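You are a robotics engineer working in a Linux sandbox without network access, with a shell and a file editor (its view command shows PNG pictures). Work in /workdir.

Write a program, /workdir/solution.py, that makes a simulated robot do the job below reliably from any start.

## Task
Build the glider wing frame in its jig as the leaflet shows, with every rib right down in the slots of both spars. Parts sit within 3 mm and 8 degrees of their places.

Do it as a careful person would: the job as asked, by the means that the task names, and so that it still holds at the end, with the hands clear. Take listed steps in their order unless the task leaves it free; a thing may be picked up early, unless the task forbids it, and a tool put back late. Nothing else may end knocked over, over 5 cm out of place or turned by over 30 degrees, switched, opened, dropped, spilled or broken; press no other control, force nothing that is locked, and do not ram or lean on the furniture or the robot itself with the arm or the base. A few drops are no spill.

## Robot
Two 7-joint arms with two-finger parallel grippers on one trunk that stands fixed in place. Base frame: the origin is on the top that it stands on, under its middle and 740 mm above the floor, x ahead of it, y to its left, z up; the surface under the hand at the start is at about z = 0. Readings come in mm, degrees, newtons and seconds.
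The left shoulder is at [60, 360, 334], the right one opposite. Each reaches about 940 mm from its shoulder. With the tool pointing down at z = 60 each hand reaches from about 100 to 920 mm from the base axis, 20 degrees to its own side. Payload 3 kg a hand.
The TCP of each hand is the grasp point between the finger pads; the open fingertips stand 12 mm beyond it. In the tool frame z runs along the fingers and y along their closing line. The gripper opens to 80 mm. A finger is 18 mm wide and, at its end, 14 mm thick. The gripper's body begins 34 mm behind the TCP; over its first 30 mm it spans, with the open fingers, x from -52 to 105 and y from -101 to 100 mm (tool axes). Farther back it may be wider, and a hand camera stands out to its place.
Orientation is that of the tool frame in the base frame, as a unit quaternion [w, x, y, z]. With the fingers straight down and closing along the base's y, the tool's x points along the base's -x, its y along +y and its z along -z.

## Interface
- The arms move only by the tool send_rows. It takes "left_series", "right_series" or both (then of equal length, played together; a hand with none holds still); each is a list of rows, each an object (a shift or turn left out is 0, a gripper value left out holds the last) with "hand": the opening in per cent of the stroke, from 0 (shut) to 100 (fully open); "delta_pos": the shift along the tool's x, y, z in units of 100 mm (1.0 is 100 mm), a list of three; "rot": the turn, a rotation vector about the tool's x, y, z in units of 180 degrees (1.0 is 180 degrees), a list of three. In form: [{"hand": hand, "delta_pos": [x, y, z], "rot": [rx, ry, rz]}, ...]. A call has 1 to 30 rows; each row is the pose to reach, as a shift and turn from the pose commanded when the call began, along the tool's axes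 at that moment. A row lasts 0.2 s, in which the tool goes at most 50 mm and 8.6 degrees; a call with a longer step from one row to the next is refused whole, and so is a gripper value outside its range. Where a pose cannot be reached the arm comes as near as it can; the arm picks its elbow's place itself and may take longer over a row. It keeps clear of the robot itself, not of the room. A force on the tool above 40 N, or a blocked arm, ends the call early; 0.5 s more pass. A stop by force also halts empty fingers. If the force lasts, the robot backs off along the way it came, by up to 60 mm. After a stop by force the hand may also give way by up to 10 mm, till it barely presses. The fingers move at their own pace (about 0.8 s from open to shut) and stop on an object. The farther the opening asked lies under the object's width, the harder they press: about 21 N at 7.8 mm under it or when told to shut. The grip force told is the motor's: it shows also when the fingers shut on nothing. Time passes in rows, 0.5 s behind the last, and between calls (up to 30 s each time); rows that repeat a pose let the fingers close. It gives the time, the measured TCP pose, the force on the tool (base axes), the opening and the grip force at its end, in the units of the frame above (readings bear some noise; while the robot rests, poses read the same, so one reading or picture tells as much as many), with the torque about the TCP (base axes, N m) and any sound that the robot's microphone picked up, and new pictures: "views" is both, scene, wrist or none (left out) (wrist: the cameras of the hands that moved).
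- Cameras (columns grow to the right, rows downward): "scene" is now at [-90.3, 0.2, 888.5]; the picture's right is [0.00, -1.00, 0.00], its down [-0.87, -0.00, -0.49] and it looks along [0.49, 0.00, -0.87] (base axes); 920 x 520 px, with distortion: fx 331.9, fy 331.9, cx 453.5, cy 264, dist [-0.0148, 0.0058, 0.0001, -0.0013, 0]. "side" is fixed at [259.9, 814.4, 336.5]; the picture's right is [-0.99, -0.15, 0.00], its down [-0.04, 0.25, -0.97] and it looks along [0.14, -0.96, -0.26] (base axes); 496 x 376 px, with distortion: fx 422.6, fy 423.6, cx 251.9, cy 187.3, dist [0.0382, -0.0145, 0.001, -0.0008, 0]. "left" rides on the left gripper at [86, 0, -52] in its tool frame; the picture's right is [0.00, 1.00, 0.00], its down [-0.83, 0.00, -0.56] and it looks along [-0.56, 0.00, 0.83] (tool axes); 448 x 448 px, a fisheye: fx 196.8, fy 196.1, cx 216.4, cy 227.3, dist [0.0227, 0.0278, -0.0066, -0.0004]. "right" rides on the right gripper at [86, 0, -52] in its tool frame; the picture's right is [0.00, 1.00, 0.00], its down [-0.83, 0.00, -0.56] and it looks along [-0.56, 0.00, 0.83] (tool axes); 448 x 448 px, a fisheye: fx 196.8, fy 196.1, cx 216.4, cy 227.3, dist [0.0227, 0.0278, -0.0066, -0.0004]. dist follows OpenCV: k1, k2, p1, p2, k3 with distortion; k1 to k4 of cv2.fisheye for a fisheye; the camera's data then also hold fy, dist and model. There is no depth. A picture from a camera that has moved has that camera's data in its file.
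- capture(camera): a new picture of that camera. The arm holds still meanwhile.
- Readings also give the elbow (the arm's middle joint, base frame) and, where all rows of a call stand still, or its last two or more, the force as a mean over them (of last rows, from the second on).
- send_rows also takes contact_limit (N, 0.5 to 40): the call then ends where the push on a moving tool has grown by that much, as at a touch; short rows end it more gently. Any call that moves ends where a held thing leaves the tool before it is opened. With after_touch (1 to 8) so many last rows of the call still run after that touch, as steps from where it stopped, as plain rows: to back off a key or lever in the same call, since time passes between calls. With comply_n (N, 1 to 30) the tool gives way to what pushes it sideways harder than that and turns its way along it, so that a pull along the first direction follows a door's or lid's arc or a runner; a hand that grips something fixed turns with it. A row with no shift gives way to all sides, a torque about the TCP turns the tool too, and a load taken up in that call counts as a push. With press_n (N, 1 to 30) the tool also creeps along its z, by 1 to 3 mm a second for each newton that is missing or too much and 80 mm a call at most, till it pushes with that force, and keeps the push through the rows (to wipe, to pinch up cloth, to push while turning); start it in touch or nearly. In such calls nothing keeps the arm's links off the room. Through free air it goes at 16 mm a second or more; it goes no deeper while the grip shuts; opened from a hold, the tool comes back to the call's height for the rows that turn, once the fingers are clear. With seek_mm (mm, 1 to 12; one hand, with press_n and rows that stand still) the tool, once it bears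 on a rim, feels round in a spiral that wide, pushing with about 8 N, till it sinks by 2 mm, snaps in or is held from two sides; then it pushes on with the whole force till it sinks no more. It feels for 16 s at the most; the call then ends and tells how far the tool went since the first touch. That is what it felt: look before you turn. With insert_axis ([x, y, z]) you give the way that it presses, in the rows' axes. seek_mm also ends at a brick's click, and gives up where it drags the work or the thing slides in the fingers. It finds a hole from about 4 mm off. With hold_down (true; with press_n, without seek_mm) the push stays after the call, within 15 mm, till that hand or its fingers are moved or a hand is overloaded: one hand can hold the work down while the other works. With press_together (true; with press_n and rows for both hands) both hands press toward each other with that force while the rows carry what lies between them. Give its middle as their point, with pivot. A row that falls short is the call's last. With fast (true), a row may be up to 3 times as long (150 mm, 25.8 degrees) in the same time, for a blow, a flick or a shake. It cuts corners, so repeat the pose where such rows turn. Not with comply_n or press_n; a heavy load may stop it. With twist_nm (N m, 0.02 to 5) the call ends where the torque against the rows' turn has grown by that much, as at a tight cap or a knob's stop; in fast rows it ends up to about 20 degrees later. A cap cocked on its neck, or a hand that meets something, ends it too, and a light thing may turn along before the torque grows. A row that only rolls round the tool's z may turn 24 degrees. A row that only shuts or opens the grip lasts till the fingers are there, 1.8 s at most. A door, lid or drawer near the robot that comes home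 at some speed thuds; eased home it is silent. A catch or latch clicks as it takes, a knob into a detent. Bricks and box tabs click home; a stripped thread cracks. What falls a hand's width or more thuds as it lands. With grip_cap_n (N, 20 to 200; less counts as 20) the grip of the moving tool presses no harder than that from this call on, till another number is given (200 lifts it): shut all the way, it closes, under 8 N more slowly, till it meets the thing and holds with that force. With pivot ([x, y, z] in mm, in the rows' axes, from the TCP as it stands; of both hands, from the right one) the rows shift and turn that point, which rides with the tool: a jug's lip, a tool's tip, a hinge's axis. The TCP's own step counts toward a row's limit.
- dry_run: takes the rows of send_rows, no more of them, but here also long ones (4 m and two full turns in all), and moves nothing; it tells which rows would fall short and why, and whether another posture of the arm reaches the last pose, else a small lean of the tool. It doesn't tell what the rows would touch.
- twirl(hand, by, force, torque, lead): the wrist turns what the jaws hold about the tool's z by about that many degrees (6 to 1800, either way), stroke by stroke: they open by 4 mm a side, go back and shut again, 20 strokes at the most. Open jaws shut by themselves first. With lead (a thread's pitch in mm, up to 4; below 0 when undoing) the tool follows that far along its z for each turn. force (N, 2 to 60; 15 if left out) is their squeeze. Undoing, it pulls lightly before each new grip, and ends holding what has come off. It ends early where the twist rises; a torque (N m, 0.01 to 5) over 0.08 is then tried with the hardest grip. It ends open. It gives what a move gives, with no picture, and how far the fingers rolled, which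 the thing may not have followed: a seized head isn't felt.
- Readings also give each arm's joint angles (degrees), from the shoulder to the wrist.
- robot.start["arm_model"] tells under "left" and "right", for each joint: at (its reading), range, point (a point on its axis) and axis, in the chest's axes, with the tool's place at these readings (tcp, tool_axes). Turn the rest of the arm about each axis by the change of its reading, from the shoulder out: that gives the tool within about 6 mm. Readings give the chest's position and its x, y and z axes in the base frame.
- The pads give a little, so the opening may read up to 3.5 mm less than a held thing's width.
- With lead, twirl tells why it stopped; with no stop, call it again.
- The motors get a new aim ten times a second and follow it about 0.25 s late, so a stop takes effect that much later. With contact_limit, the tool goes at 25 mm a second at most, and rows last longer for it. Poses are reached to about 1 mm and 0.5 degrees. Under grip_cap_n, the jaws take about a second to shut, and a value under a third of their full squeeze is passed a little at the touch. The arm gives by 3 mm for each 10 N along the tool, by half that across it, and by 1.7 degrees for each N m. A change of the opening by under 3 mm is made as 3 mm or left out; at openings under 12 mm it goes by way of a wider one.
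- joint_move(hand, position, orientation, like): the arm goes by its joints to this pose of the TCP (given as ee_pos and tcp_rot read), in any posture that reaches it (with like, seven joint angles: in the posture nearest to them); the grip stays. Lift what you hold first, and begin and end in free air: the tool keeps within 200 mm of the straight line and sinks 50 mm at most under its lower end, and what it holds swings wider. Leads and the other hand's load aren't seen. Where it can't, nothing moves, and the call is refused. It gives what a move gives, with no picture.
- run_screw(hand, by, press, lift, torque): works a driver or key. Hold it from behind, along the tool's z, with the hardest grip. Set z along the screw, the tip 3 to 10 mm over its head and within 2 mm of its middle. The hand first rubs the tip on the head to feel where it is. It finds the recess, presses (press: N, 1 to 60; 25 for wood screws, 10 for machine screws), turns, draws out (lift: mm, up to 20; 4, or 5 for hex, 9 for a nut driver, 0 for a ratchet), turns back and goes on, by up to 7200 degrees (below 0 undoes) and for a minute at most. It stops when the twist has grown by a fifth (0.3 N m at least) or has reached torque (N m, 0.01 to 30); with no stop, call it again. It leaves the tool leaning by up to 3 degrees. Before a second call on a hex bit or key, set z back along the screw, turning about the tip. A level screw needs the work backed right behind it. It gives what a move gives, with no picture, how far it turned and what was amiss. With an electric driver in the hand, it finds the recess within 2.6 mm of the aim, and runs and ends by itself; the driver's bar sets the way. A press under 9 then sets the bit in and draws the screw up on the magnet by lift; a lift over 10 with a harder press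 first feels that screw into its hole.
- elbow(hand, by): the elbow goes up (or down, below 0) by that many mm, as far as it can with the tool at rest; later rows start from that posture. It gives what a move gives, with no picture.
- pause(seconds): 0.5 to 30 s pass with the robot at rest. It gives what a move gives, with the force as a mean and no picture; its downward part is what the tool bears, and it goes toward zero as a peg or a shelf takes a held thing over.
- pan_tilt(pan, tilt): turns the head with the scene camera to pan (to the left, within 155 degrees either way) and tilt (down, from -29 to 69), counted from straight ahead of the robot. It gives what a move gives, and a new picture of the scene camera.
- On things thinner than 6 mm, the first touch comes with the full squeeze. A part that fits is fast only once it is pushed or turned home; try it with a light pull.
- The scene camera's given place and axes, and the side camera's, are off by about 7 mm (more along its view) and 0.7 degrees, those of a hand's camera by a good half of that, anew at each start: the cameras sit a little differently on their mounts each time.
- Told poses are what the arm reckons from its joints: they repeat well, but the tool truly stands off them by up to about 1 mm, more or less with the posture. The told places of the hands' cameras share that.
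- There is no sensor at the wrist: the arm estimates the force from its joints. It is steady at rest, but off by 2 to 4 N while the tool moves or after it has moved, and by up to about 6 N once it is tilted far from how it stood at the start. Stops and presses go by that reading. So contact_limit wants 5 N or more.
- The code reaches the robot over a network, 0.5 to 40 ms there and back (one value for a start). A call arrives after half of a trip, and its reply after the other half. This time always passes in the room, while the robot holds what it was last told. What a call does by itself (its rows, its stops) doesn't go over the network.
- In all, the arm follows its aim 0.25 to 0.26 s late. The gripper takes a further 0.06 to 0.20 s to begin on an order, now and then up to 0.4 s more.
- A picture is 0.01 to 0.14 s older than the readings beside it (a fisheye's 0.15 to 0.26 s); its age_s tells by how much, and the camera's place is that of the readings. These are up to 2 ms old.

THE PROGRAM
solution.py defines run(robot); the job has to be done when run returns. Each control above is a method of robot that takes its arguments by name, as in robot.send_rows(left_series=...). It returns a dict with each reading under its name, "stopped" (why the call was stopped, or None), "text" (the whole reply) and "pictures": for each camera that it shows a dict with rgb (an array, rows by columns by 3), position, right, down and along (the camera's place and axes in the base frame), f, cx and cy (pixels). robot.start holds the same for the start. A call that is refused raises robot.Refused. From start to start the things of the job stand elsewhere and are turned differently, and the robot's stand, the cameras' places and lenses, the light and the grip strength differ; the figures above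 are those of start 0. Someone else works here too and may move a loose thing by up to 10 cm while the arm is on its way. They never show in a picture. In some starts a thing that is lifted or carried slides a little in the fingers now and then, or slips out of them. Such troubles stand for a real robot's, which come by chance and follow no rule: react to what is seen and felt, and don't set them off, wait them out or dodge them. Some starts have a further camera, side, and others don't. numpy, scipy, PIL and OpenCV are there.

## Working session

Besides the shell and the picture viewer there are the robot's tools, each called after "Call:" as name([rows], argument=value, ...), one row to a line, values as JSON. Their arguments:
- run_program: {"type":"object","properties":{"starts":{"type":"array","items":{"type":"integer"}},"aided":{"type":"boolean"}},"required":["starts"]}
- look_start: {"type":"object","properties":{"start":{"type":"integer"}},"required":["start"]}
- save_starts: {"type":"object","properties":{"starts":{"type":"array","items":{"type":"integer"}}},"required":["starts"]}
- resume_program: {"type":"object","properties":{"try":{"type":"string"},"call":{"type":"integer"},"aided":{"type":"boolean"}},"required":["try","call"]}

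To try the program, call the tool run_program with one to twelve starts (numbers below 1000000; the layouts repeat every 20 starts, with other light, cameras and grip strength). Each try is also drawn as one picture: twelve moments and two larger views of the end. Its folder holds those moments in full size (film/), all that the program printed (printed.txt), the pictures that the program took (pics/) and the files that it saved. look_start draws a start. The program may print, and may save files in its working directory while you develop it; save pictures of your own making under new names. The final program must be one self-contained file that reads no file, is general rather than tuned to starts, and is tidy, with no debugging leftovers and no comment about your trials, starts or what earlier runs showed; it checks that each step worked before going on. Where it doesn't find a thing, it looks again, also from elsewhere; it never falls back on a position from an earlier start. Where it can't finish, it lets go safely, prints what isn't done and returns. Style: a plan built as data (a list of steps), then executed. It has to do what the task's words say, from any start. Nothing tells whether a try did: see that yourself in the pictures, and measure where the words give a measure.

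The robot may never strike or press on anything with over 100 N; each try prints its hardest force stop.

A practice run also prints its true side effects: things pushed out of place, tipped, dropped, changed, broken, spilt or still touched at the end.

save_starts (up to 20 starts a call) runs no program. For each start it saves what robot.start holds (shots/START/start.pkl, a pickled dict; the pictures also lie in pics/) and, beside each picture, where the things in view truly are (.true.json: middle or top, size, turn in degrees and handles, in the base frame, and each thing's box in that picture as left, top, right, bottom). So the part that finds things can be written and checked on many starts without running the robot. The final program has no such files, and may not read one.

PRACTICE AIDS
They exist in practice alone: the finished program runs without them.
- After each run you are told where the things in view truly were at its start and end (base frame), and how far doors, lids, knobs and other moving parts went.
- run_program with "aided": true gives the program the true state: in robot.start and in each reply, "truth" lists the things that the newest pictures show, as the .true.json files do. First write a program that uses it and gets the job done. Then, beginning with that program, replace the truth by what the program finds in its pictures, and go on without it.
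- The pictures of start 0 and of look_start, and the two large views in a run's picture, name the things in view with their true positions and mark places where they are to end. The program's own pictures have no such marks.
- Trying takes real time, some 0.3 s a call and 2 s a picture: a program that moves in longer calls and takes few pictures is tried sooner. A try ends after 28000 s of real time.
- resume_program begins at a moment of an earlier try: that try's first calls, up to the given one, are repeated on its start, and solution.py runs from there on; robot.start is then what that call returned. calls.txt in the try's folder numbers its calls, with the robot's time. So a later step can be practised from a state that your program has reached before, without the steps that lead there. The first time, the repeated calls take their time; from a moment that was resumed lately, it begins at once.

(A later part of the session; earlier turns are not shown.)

```bash
cd /workdir; grep -v "refine\|grasp\|lines\|stock" runs/035_start0/log.txt | cut -c1-230
```

```text
   0.0 STEP find the jig call 0 cpu 1
   1.1 STEP draw the hands back call 1 cpu 1
   5.2 STEP find the leaflet call 3 cpu 1
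   6.3   leaflet [540. -56.   0.][0. 0. 0.]
   6.3 STEP calibrate the left hand's camera call 4 cpu 2
  20.6   bias [ 0.   0.  -0.2] mount [ 86.7   0.  -47.8][-34.1  -0.   89.7]
  27.5    joint_move t: 27.5 | left_ee_pos: [519.7, 284.8, 258.4] | left_tcp_rot: [0.0, -0.001, 1.0, 0.0] | left_force: [-0.4, 0.0, -0.2] | left_wrist_torque: [-0.1, -0.2, 0.18] | left_finger_gap: 21.6 | left_gripper_force: 0.1 | 
  27.5 STEP calibrate the right hand's camera call 14 cpu 3
  40.5   bias [ 0.14 -0.32 -0.28] mount [ 86.3   0.7 -57.4][-34.4   0.1  89.9]
  45.9    joint_move t: 45.9 | left_ee_pos: [519.7, 284.8, 258.4] | left_tcp_rot: [0.0, -0.001, 1.0, 0.0] | left_force: [0.0, -0.1, -0.3] | left_wrist_torque: [-0.12, -0.19, 0.18] | left_finger_gap: 21.6 | left_gripper_force: 0.0 
  45.9 STEP calibrate the head's camera call 24 cpu 3
  47.0 STEP measure where the leaflet stands call 25 cpu 4
  48.3   leaflet [552. -70.   0.][0. 0. 0.]
  48.3 STEP find the parts call 26 cpu 5
  50.6 STEP rear spar into the jig call 27 cpu 8
  70.6   took rear spar gap 4.5 slip [ 0.21  0.   -0.32  0.   -0.18  0.  ] call 36
  74.9   home [316.3 -54.4  23. ][  0.   0. -90.] gap 4.5 call 39
  83.3     press 316,-54 -> 0.1 | 11.4/0 8.5/-0 5.7/0 3.4/0 0.4/2 0.1/10 0.1/13 0.8/-1 | xy [ 0.21 -0.06]
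  90.5 STEP main spar into the jig call 52 cpu 11
 112.0   took main spar gap 4.5 slip [ 0.68  0.   -0.23  0.    0.02  0.  ] call 62
 116.8   home [254.2 -54.1  29.5][  0.1  -0.1 -90. ] gap 4.5 call 65
 124.9     press 254,-54 -> 0.0 | 11.1/0 8.2/0 4.2/-1 2.2/-1 0.0/2 0.0/10 0.0/13 0.0/0 | xy [ 0.37 -0.12]
 132.3 STEP right orange rib into both spars call 78 cpu 15
 155.0   took orange rib gap 5.9 slip [ 0.18  0.   -0.06  0.   -0.25  0.  ] call 88
 161.0   home [252.7 -84.9  39.2][ 0.1 10.8 -0.1] gap 5.9 call 91
 169.3     press 253,-85 -> 5.7 | 18.8/-1 16.8/2 15.1/5 13.0/7 10.2/7 7.2/7 5.7/7 6.1/-2 | xy [ 0.14 -0.29]
 180.7     press 319,-85 -> 1.0 | 8.8/0 5.9/0 4.2/4 1.0/-0 3.1/-1 | xy [-0.72  0.33]
 191.4    ## call 118 stopped in row 3 (left hand): the force on the tool passed its limit at 40 N (the readings are from after the stop); the commanded pose is now the measured one []
 192.7     press 252,-85 -> -0.6 | 5.6/-0 3.0/-1 1.2/2 0.2/6 -0.1/12 -0.6/-1 2.0/-1 | xy [ 1.48 -0.87]
 203.8     press 319,-85 -> 0.0 | 1.4/-0 0.2/5 0.1/14 0.0/18 0.0/21 2.0/-1 | xy [ 0.28 -0.47]
 205.6 STEP left orange rib into both spars call 130 cpu 19
 227.0   took orange rib gap 5.9 slip [ 0.37  0.    0.61  0.   -0.14  0.  ] call 140
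 235.6   home [251.9 -25.9  37.5][ 0.1 10.6 -0.1] gap 5.9 call 143
 243.0     press 252,-26 -> 6.0 | 19.3/-1 17.9/5 14.8/6 13.0/6 9.4/6 6.0/6 6.8/-2 | xy [0.11 0.23]
 255.3     press 319,-25 -> 2.4 | 10.3/0 6.7/1 4.4/2 3.7/5 2.4/4 4.0/-0 | xy [ 0.11 -0.09]
 267.1     press 252,-25 -> 0.1 | 5.6/0 3.4/0 1.7/6 0.2/12 0.2/19 0.1/25 2.0/-1 | xy [0.11 0.31]
 276.8     press 319,-25 -> 0.3 | 2.7/0 0.6/2 0.4/12 0.3/21 1.5/-0 | xy [0.41 0.11]
 278.6 STEP right white rib into both spars call 181 cpu 23
 300.6   took white rib gap 5.9 slip [-0.23  0.   -0.28  0.   -0.01  0.  ] call 191
 306.6   home [ 253.7 -145.2   39.4][ 0.  10.4 -0. ] gap 5.9 call 194
 316.5     press 254,-145 -> 8.6 | 19.8/-0 18.6/1 16.4/5 13.9/6 11.5/8 9.1/9 8.7/17 8.6/19 9.7/-2 | xy [ 0.6  -0.47]
 317.2    !! moved main spar [255.0, -56.0, 19.0] -90.0 -> [255.0, -56.0, 22.0] -90.0 0
 319.7    !! moved main spar [255.0, -56.0, 22.0] -90.0 -> [255.0, -55.0, 19.0] -90.0 0
 323.2     press 255,-145 -> 8.6 | 10.2/1 8.8/4 8.7/12 8.6/17 8.6/22 9.3/-1 | xy [-0.7  -0.77]
 324.8    !! moved main spar [255.0, -55.0, 19.0] -90.0 -> [255.0, -56.0, 22.0] -90.0 3
 324.8    !! moved wing rib [295.0, -26.0, 26.0] -90.0 -> [294.0, -26.0, 29.0] -90.0 3
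 326.6    !! moved main spar [255.0, -56.0, 22.0] -90.0 -> [254.0, -55.0, 19.0] -90.0 3
 326.6    !! moved wing rib [294.0, -26.0, 29.0] -90.0 -> [295.0, -25.0, 25.0] -90.0 0
 330.1     press 253,-145 -> 8.4 | 10.1/1 8.7/5 8.5/13 8.5/18 8.4/20 9.1/2 | xy [ 0.6  -0.77]
 336.8     press 254,-144 -> 8.3 | 9.7/0 8.7/5 8.5/12 8.4/17 8.3/21 8.9/-1 | xy [ 0.5  -1.27]
 337.5    !! moved main spar [254.0, -55.0, 19.0] -90.0 -> [255.0, -56.0, 22.0] -90.0 2
 337.5    !! moved wing rib [295.0, -25.0, 25.0] -90.0 -> [295.0, -25.0, 28.0] -90.0 1
 339.1    !! moved main spar [255.0, -56.0, 22.0] -90.0 -> [255.0, -56.0, 19.0] -90.0 2
 339.1    !! moved wing rib [295.0, -25.0, 28.0] -90.0 -> [295.0, -25.0, 25.0] -90.0 1
 342.6     press 254,-147 -> 8.2 | 8.6/3 8.5/9 8.4/17 8.2/20 8.9/-1 | xy [0.4  0.43]
 343.3    !! moved main spar [255.0, -56.0, 19.0] -90.0 -> [255.0, -56.0, 23.0] -90.0 2
 343.3    !! moved wing rib [295.0, -25.0, 25.0] -90.0 -> [295.0, -26.0, 29.0] -90.0 1
 345.8    !! moved main spar [255.0, -56.0, 23.0] -90.0 -> [255.0, -56.0, 19.0] -90.0 0
 345.8    !! moved wing rib [295.0, -26.0, 29.0] -90.0 -> [295.0, -26.0, 26.0] -90.0 1
 348.4     press 256,-145 -> 8.3 | 10.1/2 8.5/7 8.4/14 8.3/19 9.2/1 | xy [-1.5  -0.67]
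 349.1    !! moved main spar [255.0, -56.0, 19.0] -90.0 -> [255.0, -56.0, 23.0] -90.0 1
 351.8    !! moved main spar [255.0, -56.0, 23.0] -90.0 -> [254.0, -56.0, 19.0] -90.0 5
 355.3     press 251,-145 -> 8.2 | 11.0/1 9.1/4 8.5/11 8.4/16 8.2/21 9.6/1 | xy [ 1.6  -0.57]
 356.0    !! moved main spar [254.0, -56.0, 19.0] -90.0 -> [254.0, -56.0, 22.0] -90.0 3
 358.1    !! moved main spar [254.0, -56.0, 22.0] -90.0 -> [255.0, -55.0, 19.0] -90.0 1
 361.4   home [ 253.6 -144.7   39.4][ 0.  10.4 -0. ] gap 5.9 call 255
 368.9     press 254,-145 -> 5.8 | 20.2/-0 17.3/-0 14.4/-1 10.3/-2 8.0/-2 5.8/-1 6.8/-1 | xy [-0.26  0.03]
 378.6     press 319,-145 -> 3.1 | 10.0/-0 6.3/-0 3.1/-1 4.8/-1 | xy [-0.02  0.23]
 393.1     press 252,-145 -> -0.2 | 6.0/0 2.6/0 0.3/-0 0.3/10 0.1/20 0.1/19 -0.1/20 -0.2/22 1.9/-1 | xy [ 0.18 -1.77]
 405.2     press 319,-145 -> -0.0 | 3.0/0 0.4/2 0.3/10 0.3/17 -0.0/22 0.3/1 | xy [0.18 0.13]
 407.2 STEP left white rib into both spars call 294 cpu 27
 426.7   took white rib gap 5.9 slip [ 0.21  0.   -0.44  0.   -0.01  0.  ] call 304
 432.8   home [252.8  34.2  38.9][ 0.1 10.6 -0.1] gap 5.9 call 307
 441.2     press 253,34 -> 5.5 | 19.6/-0 17.6/3 15.7/5 13.6/10 11.5/10 8.9/12 5.5/10 6.5/0 | xy [0.26 0.59]
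 453.1     press 319,35 -> 2.1 | 9.6/-1 7.0/0 4.0/2 2.1/0 3.9/-1 | xy [ 0.2  -0.39]
 464.9     press 252,35 -> 0.3 | 6.2/0 2.7/-1 1.9/5 0.8/9 0.3/16 0.3/21 2.2/-2 | xy [0.5  0.71]
 474.6     press 319,35 -> 0.5 | 2.4/-0 0.6/2 0.6/12 0.5/20 2.3/-1 | xy [-0.4   0.41]
 476.4 STEP right blue rib into both spars call 345 cpu 30
 497.6   took blue rib gap 5.6 slip [-0.38  0.   -0.67  0.    0.11  0.  ] call 355
 504.0   home [ 253.9 -204.9   40.2][ 0.1 10.2  0.1] gap 5.6 call 358
 513.1     press 254,-205 -> 8.4 | 19.3/-0 17.0/2 15.9/6 14.8/9 12.7/11 10.8/12 8.5/13 8.4/18 8.8/0 | xy [ 0.17 -0.9 ]
 518.9     press 255,-205 -> 8.4 | 8.6/5 8.4/12 8.5/16 8.4/20 8.7/1 | xy [-0.73 -0.9 ]
 524.7     press 253,-205 -> 5.8 | 8.6/3 8.4/8 8.2/14 5.8/14 6.0/1 | xy [ 0.17 -1.  ]
 535.7     press 319,-205 -> 2.3 | 9.0/1 6.5/1 3.9/2 2.3/3 4.3/-1 | xy [ 0.09 -0.57]
 547.6     press 252,-205 -> 0.7 | 5.8/0 2.2/1 0.9/5 0.8/11 0.7/18 0.7/20 1.7/0 | xy [-0.21 -0.07]
 560.0     press 319,-205 -> -0.2 | 2.3/1 1.9/7 1.7/11 0.5/16 -0.2/18 -0.2/20 1.9/-0 | xy [ 0.89 -0.37]
 562.0 STEP left blue rib into both spars call 413 cpu 34
 581.2   took blue rib gap 5.6 slip [ 0.01  0.   -0.08  0.   -0.14  0.  ] call 423
 590.0   home [253.6  94.2  39.1][ 0.2 10.7 -0.2] gap 5.6 call 426
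 598.3     press 254,94 -> 5.5 | 18.0/1 17.0/4 15.6/7 13.1/10 10.7/11 8.0/11 5.5/11 5.7/1 | xy [0.15 0.49]
 607.4    !! moved main spar [255.0, -55.0, 19.0] -90.0 -> [256.0, -55.0, 21.0] -90.0 7
 607.4    !! moved wing rib [287.0, -206.0, 23.0] -90.0 -> [288.0, -205.0, 26.0] -90.0 3
 608.7    !! moved wing rib [288.0, -205.0, 26.0] -90.0 -> [288.0, -205.0, 29.0] -90.0 5
 608.7    !! moved wing rib [295.0, -86.0, 25.0] -90.0 -> [296.0, -85.0, 28.0] -90.0 2
 608.7    !! moved wing rib [291.0, -146.0, 24.0] -90.0 -> [292.0, -145.0, 28.0] -90.0 3
 609.5     press 319,95 -> 2.9 | 9.2/0 6.4/3 4.9/4 2.9/4 4.3/-1 | xy [1.4  0.01]
 611.7    !! moved wing rib [288.0, -205.0, 29.0] -90.0 -> [287.0, -206.0, 23.0] -90.0 2
 611.7    !! moved wing rib [296.0, -85.0, 28.0] -90.0 -> [295.0, -86.0, 25.0] -90.0 0
 611.7    !! moved wing rib [292.0, -145.0, 28.0] -90.0 -> [291.0, -145.0, 24.0] -90.0 0
 621.4     press 252,95 -> 0.5 | 5.8/0 4.4/5 3.7/8 0.7/9 0.5/19 0.5/20 1.3/-1 | xy [0.5  0.81]
 630.1    ## call 461 stopped in row 3 (right hand): the force on the tool passed its limit at 45 N (the readings are from after the stop); the commanded pose is now the measured one []
 630.8     press 319,95 -> 0.4 | 2.9/-0 0.5/2 0.4/10 0.5/-2 2.7/-4 | xy [-0.1   0.31]
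 632.6 STEP every rib right down call 464 cpu 37
 651.4     press 252,-205 -> 0.1 | 3.1/0 0.7/2 0.5/7 0.4/16 0.2/17 0.1/19 0.1/21 2.0/-0 | xy [ 2.29 -0.87]
 665.2     press 319,-205 -> -0.1 | 4.3/-0 1.2/0 0.3/4 0.0/10 0.0/16 -0.1/20 -0.1/22 2.1/-1 | xy [ 0.29 -0.47]
 677.4     press 252,-145 -> -0.1 | 4.3/0 1.2/0 0.2/6 0.3/10 -0.1/18 -0.1/20 1.7/-2 | xy [-0.12 -1.67]
 689.3     press 319,-145 -> 0.3 | 3.6/0 0.4/2 0.4/5 0.5/14 0.3/19 0.3/21 1.8/-0 | xy [ 0.28 -0.77]
 701.8     press 252,-85 -> -0.2 | 4.2/0 1.2/0 -0.0/5 -0.2/12 0.1/17 -0.0/22 1.2/-2 | xy [ 0.18 -1.07]
 702.5    !! moved rear spar [317.0, -55.0, 16.0] -90.0 -> [317.0, -54.0, 26.0] -90.0 1
 702.5    !! moved wing rib [287.0, -206.0, 23.0] -90.0 -> [287.0, -205.0, 34.0] -90.0 2
 702.5    !! moved wing rib [291.0, -145.0, 24.0] -90.0 -> [290.0, -145.0, 31.0] -90.0 7
 702.5    !! moved wing rib [292.0, 35.0, 24.0] -90.0 -> [290.0, 36.0, 30.0] -90.0 6
 702.5    !! moved wing rib [287.0, 95.0, 23.0] -90.0 -> [286.0, 96.0, 28.0] -90.0 6
 702.5    !! moved wing rib [295.0, -26.0, 26.0] -90.0 -> [294.0, -24.0, 32.0] -90.0 6
 703.6    !! moved wing rib [287.0, -205.0, 34.0] -90.0 -> [287.0, -205.0, 23.0] -90.0 2
 703.6    !! moved wing rib [290.0, -145.0, 31.0] -90.0 -> [291.0, -145.0, 24.0] -90.0 0
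 703.6    !! moved wing rib [290.0, 36.0, 30.0] -90.0 -> [291.0, 35.0, 24.0] -90.0 0
 703.6    !! moved wing rib [286.0, 96.0, 28.0] -90.0 -> [287.0, 96.0, 23.0] -90.0 0
 703.6    !! moved wing rib [294.0, -24.0, 32.0] -90.0 -> [295.0, -25.0, 25.0] -90.0 0
 713.5     press 319,-85 -> -0.1 | 4.0/0 1.0/0 0.0/6 -0.1/13 -0.1/18 -0.1/23 1.0/-0 | xy [ 0.38 -0.37]
 723.0    ## call 537 stopped in row 4 (left hand): the force on the tool passed its limit at 64 N (the readings are from after the stop); the commanded pose is now the measured one []
 723.7     press 252,-25 -> -0.0 | 4.2/-0 1.4/0 -0.0/6 0.5/-1 1.7/-2 | xy [ 0.17 -0.27]
 734.1     press 319,-25 -> 0.0 | 3.5/0 0.6/0 0.1/6 0.0/14 0.0/22 1.8/-1 | xy [ 0.57 -0.27]
 745.3     press 252,35 -> -0.2 | 3.6/-1 1.3/-1 0.3/5 -0.2/15 -0.1/21 1.8/-2 | xy [-0.24 -0.87]
 755.0    ## call 565 stopped in row 4 (left hand): the force on the tool passed its limit at 71 N (the readings are from after the stop); the commanded pose is now the measured one []
 755.7     press 319,35 -> 0.2 | 5.4/0 2.2/0 0.3/6 0.2/12 0.2/1 2.0/-1 | xy [-0.14 -0.57]
 766.8     press 252,95 -> 0.2 | 4.9/-1 1.6/-0 0.3/5 0.3/15 0.2/22 2.0/-1 | xy [ 0.56 -0.57]
 778.8     press 319,95 -> -0.3 | 5.0/-0 2.0/-0 -0.1/2 -0.1/11 -0.3/20 -0.3/23 1.6/-2 | xy [ 0.26 -0.37]
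 780.4 STEP carbon tube into the notches call 588 cpu 38
 801.5   took carbon tube gap 7.3 slip [-0.28  0.    0.02  0.   -0.16  0.  ] call 598
 805.6   home [276.8 -54.9  42.8][  0.   -0.6 -89.9] gap 7.3 call 601
 816.9     press 277,-55 -> -2.1 | 12.2/0 9.6/1 6.8/0 3.5/1 0.5/0 -1.9/4 -2.1/6 -2.1/8 -2.1/10 -2.1/13 -2.1/0 | xy [-0.02 -0.77]
 824.0 STEP servo saddle astride the rear spar call 617 cpu 42
 843.4   took servo saddle gap 12.0 slip [-0.32  0.    0.81  0.    0.17  0.  ] call 627
 849.3   home [316.5 -56.   43. ][  0.1 -13.9  89.9] gap 12.0 call 630
 863.1     press 317,-56 -> -1.1 | 25.3/-1 22.0/0 18.3/0 15.8/0 12.2/-0 9.6/0 6.7/0 4.2/-1 1.0/0 0.5/8 -0.6/12 -1.1/17 -1.1/23 -0.4/-1 | xy [0.6  1.23]
 869.2 STEP hands clear call 649 cpu 45
 874.5 END cpu 45
```

View /workdir/runs/035_start0/film.png

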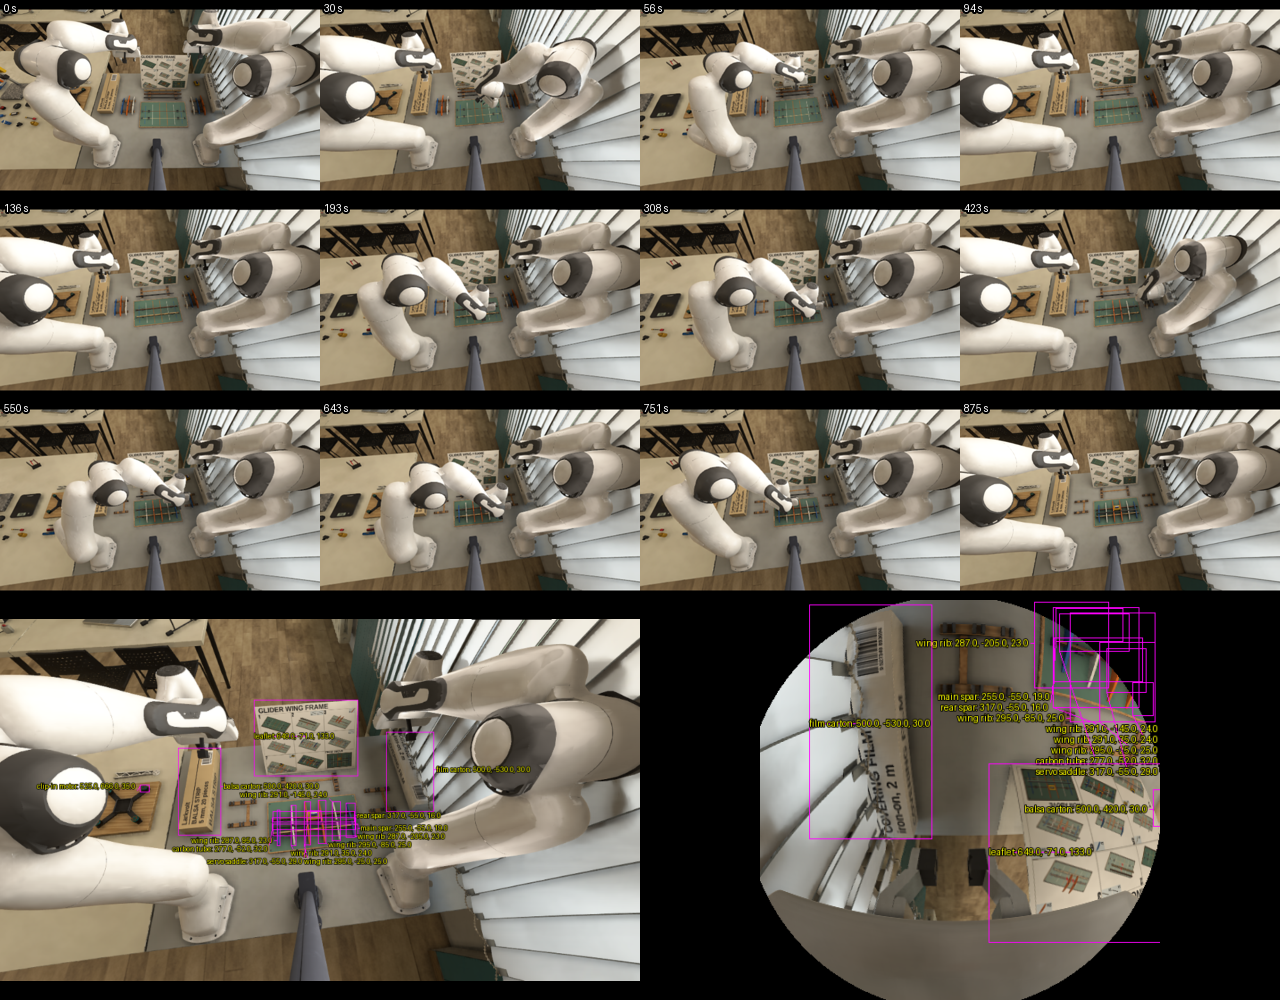

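```bash
cd /workdir && f() { awk -v a=$2 -v b=$3 '$3>=a && $3<=b' runs/$1/trace.txt | sed 's/elbow \[[^]]*\]//' | cut -c1-200; echo; }; f 035_start0 694 705; f 035_start0 718 724; f 035_start0 749 756; f 035_start0 186 193;  grep -v "refine\|grasp\|lines\|stock\|moved" runs/035_start8/log.txt | cut -c1-200 | tail -75
```

```text
513 left 694.5 [252.1, -85.2, 57.5] [-0.088, 0.001, 0.996, 0.0]  [43.4, 23.5, 20.2, 136.4, 2.3, 26.2, 60.2] [-0.2, 0.4, 0.8] 0.0
514 left 695.8 [251.9, -85.1, 54.5] [-0.088, 0.001, 0.996, 0.0]  [43.5, 23.9, 20.1, 136.3, 2.1, 25.8, 60.3] [0.0, 0.2, 0.7] 0.0
515 left 697.1 [252.0, -85.1, 53.3] [-0.087, 0.001, 0.996, -0.001]  [43.6, 24.0, 20.0, 136.4, 2.0, 25.4, 60.3] [-0.9, -0.2, 5.6] 0.0
516 left 698.4 [252.0, -85.5, 53.1] [-0.086, 0.001, 0.996, -0.001]  [43.8, 24.1, 19.8, 136.4, 1.9, 25.3, 60.5] [-1.9, 2.1, 12.6] 0.0
517 left 699.8 [251.7, -85.9, 53.4] [-0.085, 0.001, 0.996, -0.002]  [43.9, 24.1, 19.8, 136.4, 1.8, 25.2, 60.6] [-3.2, 3.3, 17.8] 0.0
518 left 701.1 [251.7, -86.0, 53.3] [-0.085, 0.002, 0.996, -0.002]  [43.9, 24.1, 19.8, 136.5, 1.8, 25.0, 60.6] [-4.6, 3.0, 22.8] 0.0
519 left 701.8 [251.8, -85.7, 54.5] [-0.088, 0.001, 0.996, 0.0]  [43.6, 23.9, 20.0, 136.2, 2.1, 25.9, 60.3] [-1.5, 0.5, -1.2] 0.0
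520 left 702.5 [252.0, -84.7, 64.4] [-0.088, 0.0, 0.996, -0.001]  [43.0, 22.3, 20.7, 136.7, 2.9, 26.9, 59.9] [-0.3, 0.5, -2.1] 0.0
521 left 703.6 [318.6, -84.7, 63.8] [-0.089, 0.001, 0.996, 0.0]  [39.3, 25.7, 18.0, 129.9, 1.4, 31.3, 54.7] [-1.7, 1.0, -1.2] 0.0
522 left 704.9 [318.5, -85.2, 51.7] [-0.088, 0.001, 0.996, 0.0]  [39.9, 27.4, 17.4, 129.6, 0.8, 29.8, 55.1] [-0.5, 2.1, -0.8] 0.0

534 left 718.9 [252.1, -25.3, 57.5] [-0.086, 0.001, 0.996, -0.001]  [38.8, 17.8, 21.5, 146.5, 5.9, 21.9, 54.1] [-0.4, 0.5, 0.4] 0.0
535 left 720.2 [251.6, -25.4, 54.7] [-0.086, 0.001, 0.996, -0.001]  [39.1, 18.3, 21.3, 146.4, 5.6, 21.4, 54.3] [0.3, 0.4, 1.0] 0.0
536 left 721.5 [251.4, -24.9, 53.3] [-0.086, 0.0, 0.996, -0.001]  [39.1, 18.5, 21.2, 146.5, 5.5, 21.2, 54.4] [-1.7, 1.2, 6.2] 0.0
537 left 723.0 [251.7, -25.2, 53.8] [-0.086, 0.0, 0.996, -0.001]  [39.1, 18.4, 21.2, 146.4, 5.5, 21.4, 54.3] [0.5, 0.5, -0.5] 0.0
538 left 723.7 [251.8, -25.1, 55.0] [-0.086, 0.001, 0.996, -0.001]  [39.0, 18.2, 21.3, 146.5, 5.7, 21.5, 54.2] [0.5, 0.9, -1.1] 0.0

561 left 749.8 [318.3, 34.9, 47.0] [-0.086, 0.002, 0.996, -0.002]  [31.1, 18.1, 17.6, 147.9, 5.7, 21.5, 42.5] [-2.5, 0.3, 0.5] 0.0
562 left 751.1 [318.5, 35.0, 43.8] [-0.086, 0.002, 0.996, -0.002]  [31.3, 18.6, 17.4, 147.7, 5.5, 21.1, 42.6] [-2.0, 0.3, 0.3] 0.0
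563 left 752.4 [318.5, 35.0, 41.9] [-0.087, 0.002, 0.996, -0.002]  [31.3, 19.0, 17.3, 147.6, 5.5, 20.9, 42.5] [-3.3, 2.0, 6.0] 0.0
564 left 753.7 [318.5, 34.9, 41.8] [-0.088, 0.002, 0.996, -0.002]  [31.2, 19.0, 17.4, 147.5, 5.5, 21.0, 42.4] [-4.8, 3.7, 12.2] 0.0
565 left 755.0 [318.4, 34.5, 41.8] [-0.09, 0.003, 0.996, -0.001]  [31.0, 19.1, 17.6, 147.4, 5.8, 21.3, 42.2] [-0.5, 0.6, 0.8] 0.0
566 left 755.7 [318.2, 34.4, 43.6] [-0.089, 0.002, 0.996, -0.002]  [31.0, 18.7, 17.6, 147.6, 5.8, 21.4, 42.3] [-1.0, 0.8, -1.4] 0.0

114 left 186.5 [251.3, -84.4, 56.3] [-0.088, 0.001, 0.996, 0.0]  [40.6, 24.0, 22.7, 136.5, -0.4, 26.0, 62.1] [-0.2, -0.3, -0.3] 0.0
115 left 187.8 [251.7, -84.7, 54.5] [-0.087, 0.001, 0.996, 0.0]  [40.8, 24.3, 22.5, 136.4, -0.6, 25.7, 62.2] [-1.1, 0.1, 2.5] 0.0
116 left 189.2 [252.4, -85.3, 53.5] [-0.086, 0.001, 0.996, 0.0]  [40.9, 24.5, 22.3, 136.3, -0.7, 25.6, 62.3] [-1.5, 0.9, 6.2] 0.0
117 left 190.5 [254.1, -86.0, 53.2] [-0.084, 0.0, 0.997, -0.002]  [41.1, 24.6, 22.0, 136.3, -1.0, 25.2, 62.5] [3.1, 1.2, 12.9] 0.0
118 left 191.4 [253.0, -85.8, 52.7] [-0.084, 0.001, 0.997, -0.002]  [41.3, 24.6, 21.9, 136.3, -1.1, 25.1, 62.6] [-0.4, -0.3, -0.2] 5.6
119 left 192.7 [253.3, -86.1, 55.3] [-0.083, 0.0, 0.997, -0.003]  [41.1, 24.2, 22.1, 136.4, -0.9, 25.3, 62.6] [-1.1, 0.0, -0.7] 0.0

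 317.5   took white rib gap 5.6 slip [ 0.63  0.   -0.01  0.   -0.25  0.  ] call 197
 323.7   home [ 254.5 -195.2   36.8][0.2 8.9 0.1] gap 5.6 call 200
 331.4     press 255,-195 -> 11.0 | 19.7/4 17.8/6 14.7/6 12.0/6 11.1/11 11.0/18 11.2/1 | xy [ 0.16 -0.51]
 337.3     press 256,-195 -> 11.1 | 11.2/6 11.2/11 11.1/18 11.1/20 11.3/0 | xy [-0.84 -0.81]
 343.3     press 253,-195 -> 4.4 | 11.2/4 11.1/10 8.4/7 4.4/7 4.4/-0 | xy [-0.44 -0.3 ]
 354.5     press 319,-195 -> 1.9 | 8.9/-1 6.3/-1 3.9/0 1.9/-0 3.8/-1 | xy [-0.69  0.46]
 369.4     press 252,-195 -> -0.8 | 5.7/0 2.8/-0 -0.2/1 -0.3/5 -0.6/10 -0.8/15 -0.8/20 -0.8/22 0.8/0 | xy [ 1.81 -0.72]
 381.9     press 319,-195 -> -0.5 | 2.5/-0 -0.1/1 -0.4/6 -0.4/13 -0.5/17 -0.5/22 1.2/-0 | xy [ 0.41 -0.34]
 383.8 STEP left white rib into both spars call 255 cpu 30
 403.8   took white rib gap 5.6 slip [-0.44  0.    0.13  0.   -0.01  0.  ] call 265
 411.9   home [252.7 -16.   38.6][-0.   3.6 -0.1] gap 5.6 call 268
 422.2     press 253,-16 -> 10.1 | 20.1/-2 18.2/2 16.6/4 15.0/10 12.4/11 10.6/13 10.2/18 10.1/21 10.9/-2 | xy [0.11 0.44]
 427.2     press 254,-16 -> 9.9 | 10.1/2 10.0/12 9.9/18 10.6/-0 | xy [-0.79  0.23]
 434.1     press 251,-16 -> 5.3 | 11.1/4 10.0/12 8.2/15 7.1/14 5.3/15 6.1/2 | xy [0.01 0.64]
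 445.4     press 319,-15 -> 2.8 | 9.7/-1 6.6/0 3.9/3 2.8/3 4.8/0 | xy [0.6  0.12]
 457.4     press 252,-15 -> -0.6 | 5.7/1 3.3/-0 1.2/4 0.3/12 -0.6/17 -0.6/24 0.9/-1 | xy [0.5  0.64]
 468.6     press 319,-15 -> -0.0 | 3.0/-0 0.2/-1 0.1/8 -0.0/18 -0.0/20 1.4/-2 | xy [0.1  0.52]
 470.5 STEP right blue rib into both spars call 322 cpu 34
 491.7   took blue rib gap 5.6 slip [ 0.48  0.   -0.21  0.   -0.01  0.  ] call 332
 498.9   home [ 253.5 -255.1   39.4][ 0.2 10.6  0.1] gap 5.6 call 335
 508.2     press 254,-255 -> 5.6 | 18.3/0 16.7/2 16.0/7 13.4/7 11.3/10 9.1/11 7.5/13 5.6/14 5.9/2 | xy [ 0.29 -0.65]
 520.9     press 319,-255 -> 3.0 | 8.5/-0 7.3/1 3.9/2 3.4/4 3.0/5 4.4/-0 | xy [ 0.1  -0.54]
 534.4     press 252,-255 -> 1.6 | 6.4/-1 2.9/-1 2.1/5 1.9/9 1.7/15 1.6/19 1.6/21 2.4/-1 | xy [ 0.2  -0.92]
 547.0     press 319,-255 -> 0.9 | 3.8/2 3.0/7 2.0/10 1.2/14 1.1/19 0.9/21 3.1/1 | xy [ 0.8  -0.44]
 559.3     press 252,-255 -> 1.5 | 2.9/1 2.4/8 1.9/14 1.8/18 1.6/25 1.5/28 3.6/1 | xy [-0.2  -0.52]
 574.7     press 319,-255 -> -0.8 | 3.3/3 1.9/8 -0.5/10 -0.7/14 -0.7/19 -0.7/25 -0.8/27 -0.8/29 -0.0/1 | xy [ 0.5  -0.64]
 589.7     press 252,-255 -> -1.1 | 1.4/0 0.0/2 -0.3/9 -0.3/14 -0.7/14 -1.0/20 -1.1/24 -1.1/29 -0.1/-0 | xy [ 4.1  -0.92]
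 603.8     press 319,-255 -> -0.9 | -0.1/2 -0.5/10 -0.7/12 -0.8/16 -0.8/20 -0.9/25 -0.9/31 1.0/0 | xy [ 1.2  -0.44]
 605.7 STEP left blue rib into both spars call 423 cpu 37
 610.1    joint_move t: 610.1 | left_ee_pos: [519.2, 235.3, 259.6] | left_tcp_rot: [0.0, 0.0, 1.0, 0.001] | left_force: [-2.9, 0.0, 1.4] | left_wrist_torque: [-0.03, -0.56, -0.01] | left_finger_gap: 0
 625.9   took blue rib gap 5.6 slip [ 0.03  0.   -0.26  0.   -0.01  0.  ] call 434
 634.8   home [254.4  44.3  39.5][ 0.  10.6 -0.2] gap 5.6 call 437
 644.4     press 254,44 -> 9.2 | 19.1/-0 16.8/4 16.1/10 14.2/14 12.8/14 10.7/14 9.3/14 9.2/20 9.5/2 | xy [0.47 0.57]
 649.4     press 256,44 -> 9.2 | 9.5/4 9.3/12 9.2/21 9.5/2 | xy [-0.23  0.46]
 654.4     press 253,44 -> 8.7 | 9.3/2 9.2/11 8.7/18 9.0/3 | xy [0.67 0.77]
 659.4     press 254,46 -> 8.7 | 8.9/6 8.8/16 8.7/18 9.0/2 | xy [0.37 0.37]
 665.6     press 254,43 -> 8.6 | 8.9/2 8.7/11 8.6/17 8.6/20 8.8/1 | xy [0.27 1.07]
 670.6     press 257,44 -> 8.5 | 8.7/8 8.6/16 8.5/19 8.8/1 | xy [-1.63  0.46]
 676.8     press 252,44 -> 8.3 | 8.9/6 8.6/14 8.5/18 8.3/20 8.6/3 | xy [1.47 0.77]
 682.9   home [253.9  43.4  39.1][ 0.  10.5  0.1] gap 5.6 call 490
 691.5     press 254,43 -> 8.7 | 19.6/-0 16.7/-1 13.8/1 10.9/2 9.1/6 8.8/15 8.7/18 9.5/-0 | xy [0.29 0.35]
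 696.6     press 255,43 -> 8.6 | 8.9/3 8.7/12 8.6/19 9.2/-0 | xy [-0.41  0.65]
 702.5     press 253,43 -> 8.4 | 10.2/1 8.6/8 8.4/17 8.4/19 8.7/2 | xy [0.59 0.75]
 707.6     press 254,45 -> 4.1 | 8.7/3 8.5/12 4.1/6 5.0/0 | xy [-0.2   0.55]
 718.8     press 319,45 -> 2.6 | 8.9/1 7.2/1 4.1/-0 2.6/1 4.2/-2 | xy [ 0.51 -0.08]
 732.7     press 252,45 -> -0.8 | 5.5/-0 4.2/2 0.4/3 0.1/14 -0.3/13 -0.4/19 -0.8/26 0.5/-0 | xy [2.21 0.74]
 744.7     press 319,45 -> -0.4 | 3.3/-2 0.1/-0 -0.3/7 -0.3/12 -0.4/21 1.2/-2 | xy [0.41 0.22]
 746.5 STEP every rib right down call 549 cpu 41
 767.1     press 252,-255 -> -0.5 | 4.6/-1 3.0/3 2.5/8 2.4/13 0.4/15 -0.5/18 -0.5/20 1.7/1 | xy [-0.4  -2.02]
 780.5     press 319,-255 -> -0.6 | 5.2/-1 1.4/-1 -0.4/1 -0.5/6 -0.5/12 -0.6/17 -0.6/21 1.4/-1 | xy [-0.1  -0.24]
 793.2     press 252,-195 -> -0.7 | 3.9/1 1.1/1 -0.3/5 -0.7/10 -0.7/14 -0.7/21 1.0/1 | xy [ 0.41 -0.92]
 806.5     press 319,-195 -> -0.8 | 4.4/-1 1.5/-1 -0.5/3 -0.6/7 -0.7/13 -0.8/18 -0.8/20 0.9/0 | xy [ 0.21 -0.64]
 820.4     press 252,-135 -> -0.8 | 3.7/-0 0.8/-1 -0.3/4 -0.4/9 -0.5/17 -0.5/20 -0.8/25 1.0/-0 | xy [ 0.41 -1.02]
 832.4     press 319,-135 -> -0.7 | 4.0/0 0.8/-1 -0.3/3 -0.4/12 -0.6/14 -0.7/21 1.0/-2 | xy [ 0.61 -0.64]
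 844.9     press 252,-75 -> -0.6 | 4.7/-0 1.0/1 0.0/6 -0.6/11 -0.6/17 -0.6/22 1.4/0 | xy [ 0.12 -0.82]
 856.9     press 319,-75 -> -0.7 | 4.7/-0 1.6/-0 -0.5/2 -0.7/8 -0.7/15 -0.7/20 1.0/0 | xy [ 0.32 -0.44]
 869.4     press 252,-15 -> -0.8 | 3.3/1 0.6/1 -0.7/8 -0.7/14 -0.8/19 -0.8/22 1.2/2 | xy [ 0.02 -0.52]
 881.4     press 319,-15 -> -0.7 | 3.7/0 0.9/1 -0.5/6 -0.5/12 -0.6/18 -0.7/24 1.2/0 | xy [ 0.02 -0.44]
 892.7     press 252,45 -> -0.3 | 4.7/-1 1.6/1 -0.2/5 -0.3/14 -0.3/20 1.7/1 | xy [ 0.53 -0.62]
 904.7     press 319,45 -> -0.8 | 3.7/-2 1.3/-0 -0.6/6 -0.7/11 -0.7/17 -0.8/23 0.9/-1 | xy [ 0.33 -0.54]
 906.6 STEP carbon tube into the notches call 680 cpu 42
 923.3    ## call 687 stopped in row 5 (left hand): the force on the tool changed by as much as was asked; the commanded pose now lies on the row's line, as far along as the tool got []
 923.3 TROUBLE the left hand did not arrive (stopped in row 5 (left hand): the force on the tool changed by as much as was asked; the commanded pose now lies on the row's line, as far along as the too
 929.5    joint_move t: 929.5 | left_ee_pos: [519.6, 236.0, 259.6] | left_tcp_rot: [0.0, 0.0, 1.0, -0.002] | left_force: [-4.3, -0.2, 2.6] | left_wrist_torque: [0.05, -0.46, 0.06] | left_finger_gap: 1
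 930.7 STEP carbon tube into the notches call 691 cpu 45
 948.6   took carbon tube gap 6.6 slip [-0.24  0.    0.28  0.   -0.    0.  ] call 700
 952.9   home [ 277.4 -105.5   42.7][  0.   -0.2 -89.8] gap 6.6 call 703
 962.5     press 277,-105 -> -0.6 | 13.4/0 10.6/1 7.0/0 4.3/0 1.5/0 -0.5/3 -0.6/10 -0.5/13 -0.4/0 | xy [ 0.32 -0.71]
 969.7 STEP servo saddle astride the rear spar call 717 cpu 49
 991.8   took servo saddle gap 51.4 slip [ 0.42  0.   -0.21  0.    0.1   0.  ] call 727
1016.5   took servo saddle gap 11.5 slip [ 0.05  0.   -0.07  0.    0.07  0.  ] call 740
1024.4   home [ 317.  -105.2   43.3][-0.1  0.3 90. ] gap 11.5 call 743
1037.5     press 317,-105 -> -0.5 | 24.0/0 21.6/-0 18.4/0 15.5/0 12.5/-2 9.3/-2 6.6/-1 3.3/-1 0.4/-1 -0.3/6 -0.4/14 -0.5/26 -0.2/-0 | xy [0.16 0.69]
1043.6 STEP hands clear call 761 cpu 57
1049.1 END cpu 57
```

```bash
cd /workdir && ls -la --time-style=full-iso runs/035_start0/log.txt runs/035_start8/log.txt runs/035_start0/pics | head -6; awk '/STEP carbon/,/STEP hands/' runs/035_start0/log.txt | cut -c1-200;  awk '/STEP carbon/,/STEP servo/' runs/035_start8/log.txt | grep -v "share 0.[0-4]" | cut -c1-200
```

```text
-rw-r--r-- 1 agent agent 26956 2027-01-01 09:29:59.295140434 +0000 runs/035_start0/log.txt
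-rw-r--r-- 1 agent agent 33667 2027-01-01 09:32:29.599145928 +0000 runs/035_start8/log.txt

runs/035_start0/pics:
total 15380
drwxr-xr-x 2 agent agent   4096 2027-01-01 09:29:57.319659922 +0000 .
 780.4 STEP carbon tube into the notches call 588 cpu 38
 787.8     refine carbon tube v [37] [448.1 -56.1   9.3][ -0.1  -0.  -89.9] step [-0.19 -0.08  0.51 -0.13 -0.01 -0.07] share 0.81
 787.8     refine carbon tube v [37] [448.1 -56.1   9.3][ 0.1  0.  90.1] step [ 0.3   0.08  0.43  0.13  0.01 -0.07] share 0.81
 787.8     refine carbon tube v [37] [451.8  19.5   2.1][ 0.1  0.  90.1] step [ 0.48 -0.32 -0.23  0.09  0.   -0.12] share 0.68
 787.8     grasp ('[448.1 -56.1  24.3][  0.   -0.  -89.9]', 18)
 793.4     refine carbon tube v [37, 38] [448.9 -58.2   7.7][ -0.2  -0.1 -90. ] step [-0.07 -0.09  0.38 -0.07 -0.05  0.02] share 0.73
 793.4     grasp ('[448.9 -58.2  22.7][  0.  -0. -90.]', 18)
 801.5   took carbon tube gap 7.3 slip [-0.28  0.    0.02  0.   -0.16  0.  ] call 598
 805.6     refine carbon tube v [39] [276.4 -55.1  50.4][  0.3   0.6 -90.1] step [-0.    0.13  0.4  -0.03  0.78 -0.12] share 0.73
 805.6     refine carbon tube v [39] [276.4 -55.1  50.4][  0.3   0.6 -90.1] step [-0.    0.13  0.4  -0.03  0.78 -0.12] share 0.73
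 805.6     refine frame v [39] [255.  -54.8   9.2][ 0.  -0.  -0.1] step [ 0.52  0.14  0.18  0.   -0.   -0.06] share 0.67
 805.6   home [276.8 -54.9  42.8][  0.   -0.6 -89.9] gap 7.3 call 601
 816.9     press 277,-55 -> -2.1 | 12.2/0 9.6/1 6.8/0 3.5/1 0.5/0 -1.9/4 -2.1/6 -2.1/8 -2.1/10 -2.1/13 -2.1/0 | xy [-0.02 -0.77]
 824.0     refine carbon tube v [40] [276.8 -51.9  28. ][ 0.4  0.1 90.1] step [-0.28 -0.39  0.05  0.43  0.09  0.08] share 0.69
 824.0 STEP servo saddle astride the rear spar call 617 cpu 42
 831.1     refine servo saddle v [41] [ 587.2 -381.    -9.5][  0.   -0.  -10.8] step [ 0.11  0.11 -0.04  0.02 -0.   -0.01] share 0.14
 831.1     refine servo saddle v [41] [ 599.6 -367.2    2.1][-0.  -0.  64.1] step [ 0.01 -0.05 -0.06 -0.   -0.   -0.39] share 0.12
 831.1     refine servo saddle v [41] [ 614.8 -388.5   -0.9][ 0.1  0.  14.1] step [ 0.08  0.15 -0.62  0.1   0.01 -0.11] share 0.65
 831.1     refine servo saddle v [41] [ 608.7 -388.4   16.7][  0.   -0.  104.7] step [-0.48  0.05  0.41  0.04 -0.   -0.86] share 0.26
 831.1     refine servo saddle v [41] [ 609.4 -352.6   -0.7][ 0.   0.  19.6] step [ 0.09  0.12  0.12  0.01  0.   -0.31] share 0.19
 831.1     refine servo saddle v [41] [ 599.2 -351.8    9.8][ 0.   0.  98.9] step [ 0.31 -0.03  0.25  0.    0.   -0.1 ] share 0.12
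 831.1     grasp ('[ 614.8 -388.5   33.1][ -0.  -10.   14.1]', 34)
 835.8     refine servo saddle v [41, 42] [ 614.7 -388.9    0.2][ 0.  0. 14.] step [ 0.33  0.17 -0.56 -0.06  0.03 -0.11] share 0.64
 835.8     grasp ('[ 614.7 -388.9   34.2][  0. -10.  14.]', 34)
 843.4   took servo saddle gap 12.0 slip [-0.32  0.    0.81  0.    0.17  0.  ] call 627
 849.3     refine servo saddle v [43] [317.  -55.   41.9][-0.3  0.5 89.9] step [-0.16  0.26 -0.03 -0.13  0.43 -0.04] share 0.64
 849.3     refine servo saddle v [43] [317.  -55.5  40.6][-0.3  3.8 89.8] step [-0.08  0.21 -0.12 -0.13  0.42 -0.05] share 0.75
 849.3     refine frame v [43] [254.3 -54.5   8.6][ 0.  -0.  -0.1] step [-0.19  0.41 -0.45 -0.   -0.   -0.11] share 0.75
 849.3   home [316.5 -56.   43. ][  0.1 -13.9  89.9] gap 12.0 call 630
 863.1     press 317,-56 -> -1.1 | 25.3/-1 22.0/0 18.3/0 15.8/0 12.2/-0 9.6/0 6.7/0 4.2/-1 1.0/0 0.5/8 -0.6/12 -1.1/17 -1.1/23 -0.4/-1 | xy [0.6  1.23]
 869.2     refine servo saddle v [44] [316.8 -54.    8.8][ 0.6  0.  90. ] step [ 0.29 -0.36 -0.24  0.56  0.01 -0.02] share 0.67
 869.2 STEP hands clear call 649 cpu 45
 906.6 STEP carbon tube into the notches call 680 cpu 42
 914.0     refine carbon tube v [39] [ 450.3 -104.     9.5][ -0.3  -0.  -90. ] step [ 0.09  0.04  0.34 -0.35 -0.01 -0.01] share 0.76
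 914.0     refine carbon tube v [39] [ 450.3 -104.     9.5][ 0.3  0.  90. ] step [-0.11 -0.04  0.34  0.35  0.01 -0.  ] share 0.76
 914.0     refine carbon tube v [39] [455.7 -90.6  -0.9][ 0.2 -0.  89.9] step [ 0.02  0.25  0.14  0.19 -0.01 -0.05] share 0.81
 914.0     grasp ('[455.7 -90.6  14.1][  0.   -0.  -90.1]', 18)
 919.6     refine carbon tube v [39, 40] [457.5 -87.3  -3.6][ 0.5 -0.1 90.1] step [-0.38 -0.18 -0.43  0.3  -0.1   0.13] share 0.60
 919.6     grasp ('[457.5 -87.3  11.4][  0.   -0.  -89.9]', 18)
 923.3    ## call 687 stopped in row 5 (left hand): the force on the tool changed by as much as was asked; the commanded pose now lies on the row's line, as far along as the tool got []
 923.3 TROUBLE the left hand did not arrive (stopped in row 5 (left hand): the force on the tool changed by as much as was asked; the commanded pose now lies on the row's line, as far along as the too
 929.5    joint_move t: 929.5 | left_ee_pos: [519.6, 236.0, 259.6] | left_tcp_rot: [0.0, 0.0, 1.0, -0.002] | left_force: [-4.3, -0.2, 2.6] | left_wrist_torque: [0.05, -0.46, 0.06] | left_finger_gap: 1
 930.7   stock main spar [(488.0, -126.0, 88), (809.0, 192.0, -9), (806.0, 153.0, 4), (812.0, -411.0, 0)]
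 930.7   stock rear spar [(443.0, -441.0, 2), (389.0, 189.0, 0), (515.0, -111.0, -90), (827.0, -387.0, -14)]
 930.7   stock orange rib [(476.0, -66.0, -87), (435.0, -444.0, 22)]
 930.7   stock white rib [(-20.0, -281.0, 13), (818.0, 210.0, 14), (371.0, 258.0, -2), (734.0, -495.0, -7)]
 930.7   stock blue rib []
 930.7   stock carbon tube [(449.0, -105.0, -90), (479.0, 300.0, 0), (677.0, 300.0, 4), (824.0, 285.0, 72)]
 930.7   stock servo saddle [(617.0, -369.0, -27), (803.0, -396.0, -7), (329.0, 156.0, -10), (398.0, 159.0, 15)]
 930.7 STEP carbon tube into the notches call 691 cpu 45
 935.1     refine carbon tube v [41] [ 450.2 -104.5    9.1][ -0.    0.  -90.1] step [-0.35 -0.29  0.29 -0.02  0.03 -0.16] share 0.74
 935.1     refine carbon tube v [41] [ 450.2 -104.6    9.1][ 0.  -0.  89.9] step [ 0.47  0.35  0.35  0.02 -0.03 -0.16] share 0.74
 935.1     refine carbon tube v [41] [ 452.5 -180.4    4.8][ 0.1 -0.  90. ] step [ 0.07  0.34 -0.05  0.07 -0.02 -0.09] share 0.56
 935.1     grasp ('[ 450.2 -104.5   24.1][  0.   -0.  -90.1]', 18)
 940.7     refine carbon tube v [41, 42] [ 449.9 -104.5    9.5][ -0.    0.  -90.1] step [-0.07  0.02 -0.03  0.    0.01 -0.02] share 0.74
 940.7     grasp ('[ 449.9 -104.5   24.5][  0.   -0.  -90.1]', 18)
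 948.6   took carbon tube gap 6.6 slip [-0.24  0.    0.28  0.   -0.    0.  ] call 700
 952.9     refine carbon tube v [43] [ 276.8 -105.4   50.1][ -0.    0.2 -89.9] step [-0.    0.23  0.1  -0.05  0.18 -0.04] share 0.76
 952.9     refine carbon tube v [43] [ 276.8 -105.4   50.1][ -0.    0.2 -89.9] step [-0.    0.23  0.1  -0.05  0.18 -0.04] share 0.76
 952.9     refine frame v [43] [ 255.6 -105.3    9.1][0.  0.  0.1] step [ 0.58 -0.17  0.06  0.    0.    0.02] share 0.85
 952.9   home [ 277.4 -105.5   42.7][  0.   -0.2 -89.8] gap 6.6 call 703
 962.5     press 277,-105 -> -0.6 | 13.4/0 10.6/1 7.0/0 4.3/0 1.5/0 -0.5/3 -0.6/10 -0.5/13 -0.4/0 | xy [ 0.32 -0.71]
 969.7     refine carbon tube v [44] [ 277.8 -106.    28.1][ 0.7  0.2 90.4] step [ 0.02 -0.71  0.1   0.67  0.19  0.29] share 0.76
 969.7 STEP servo saddle astride the rear spar call 717 cpu 49
```

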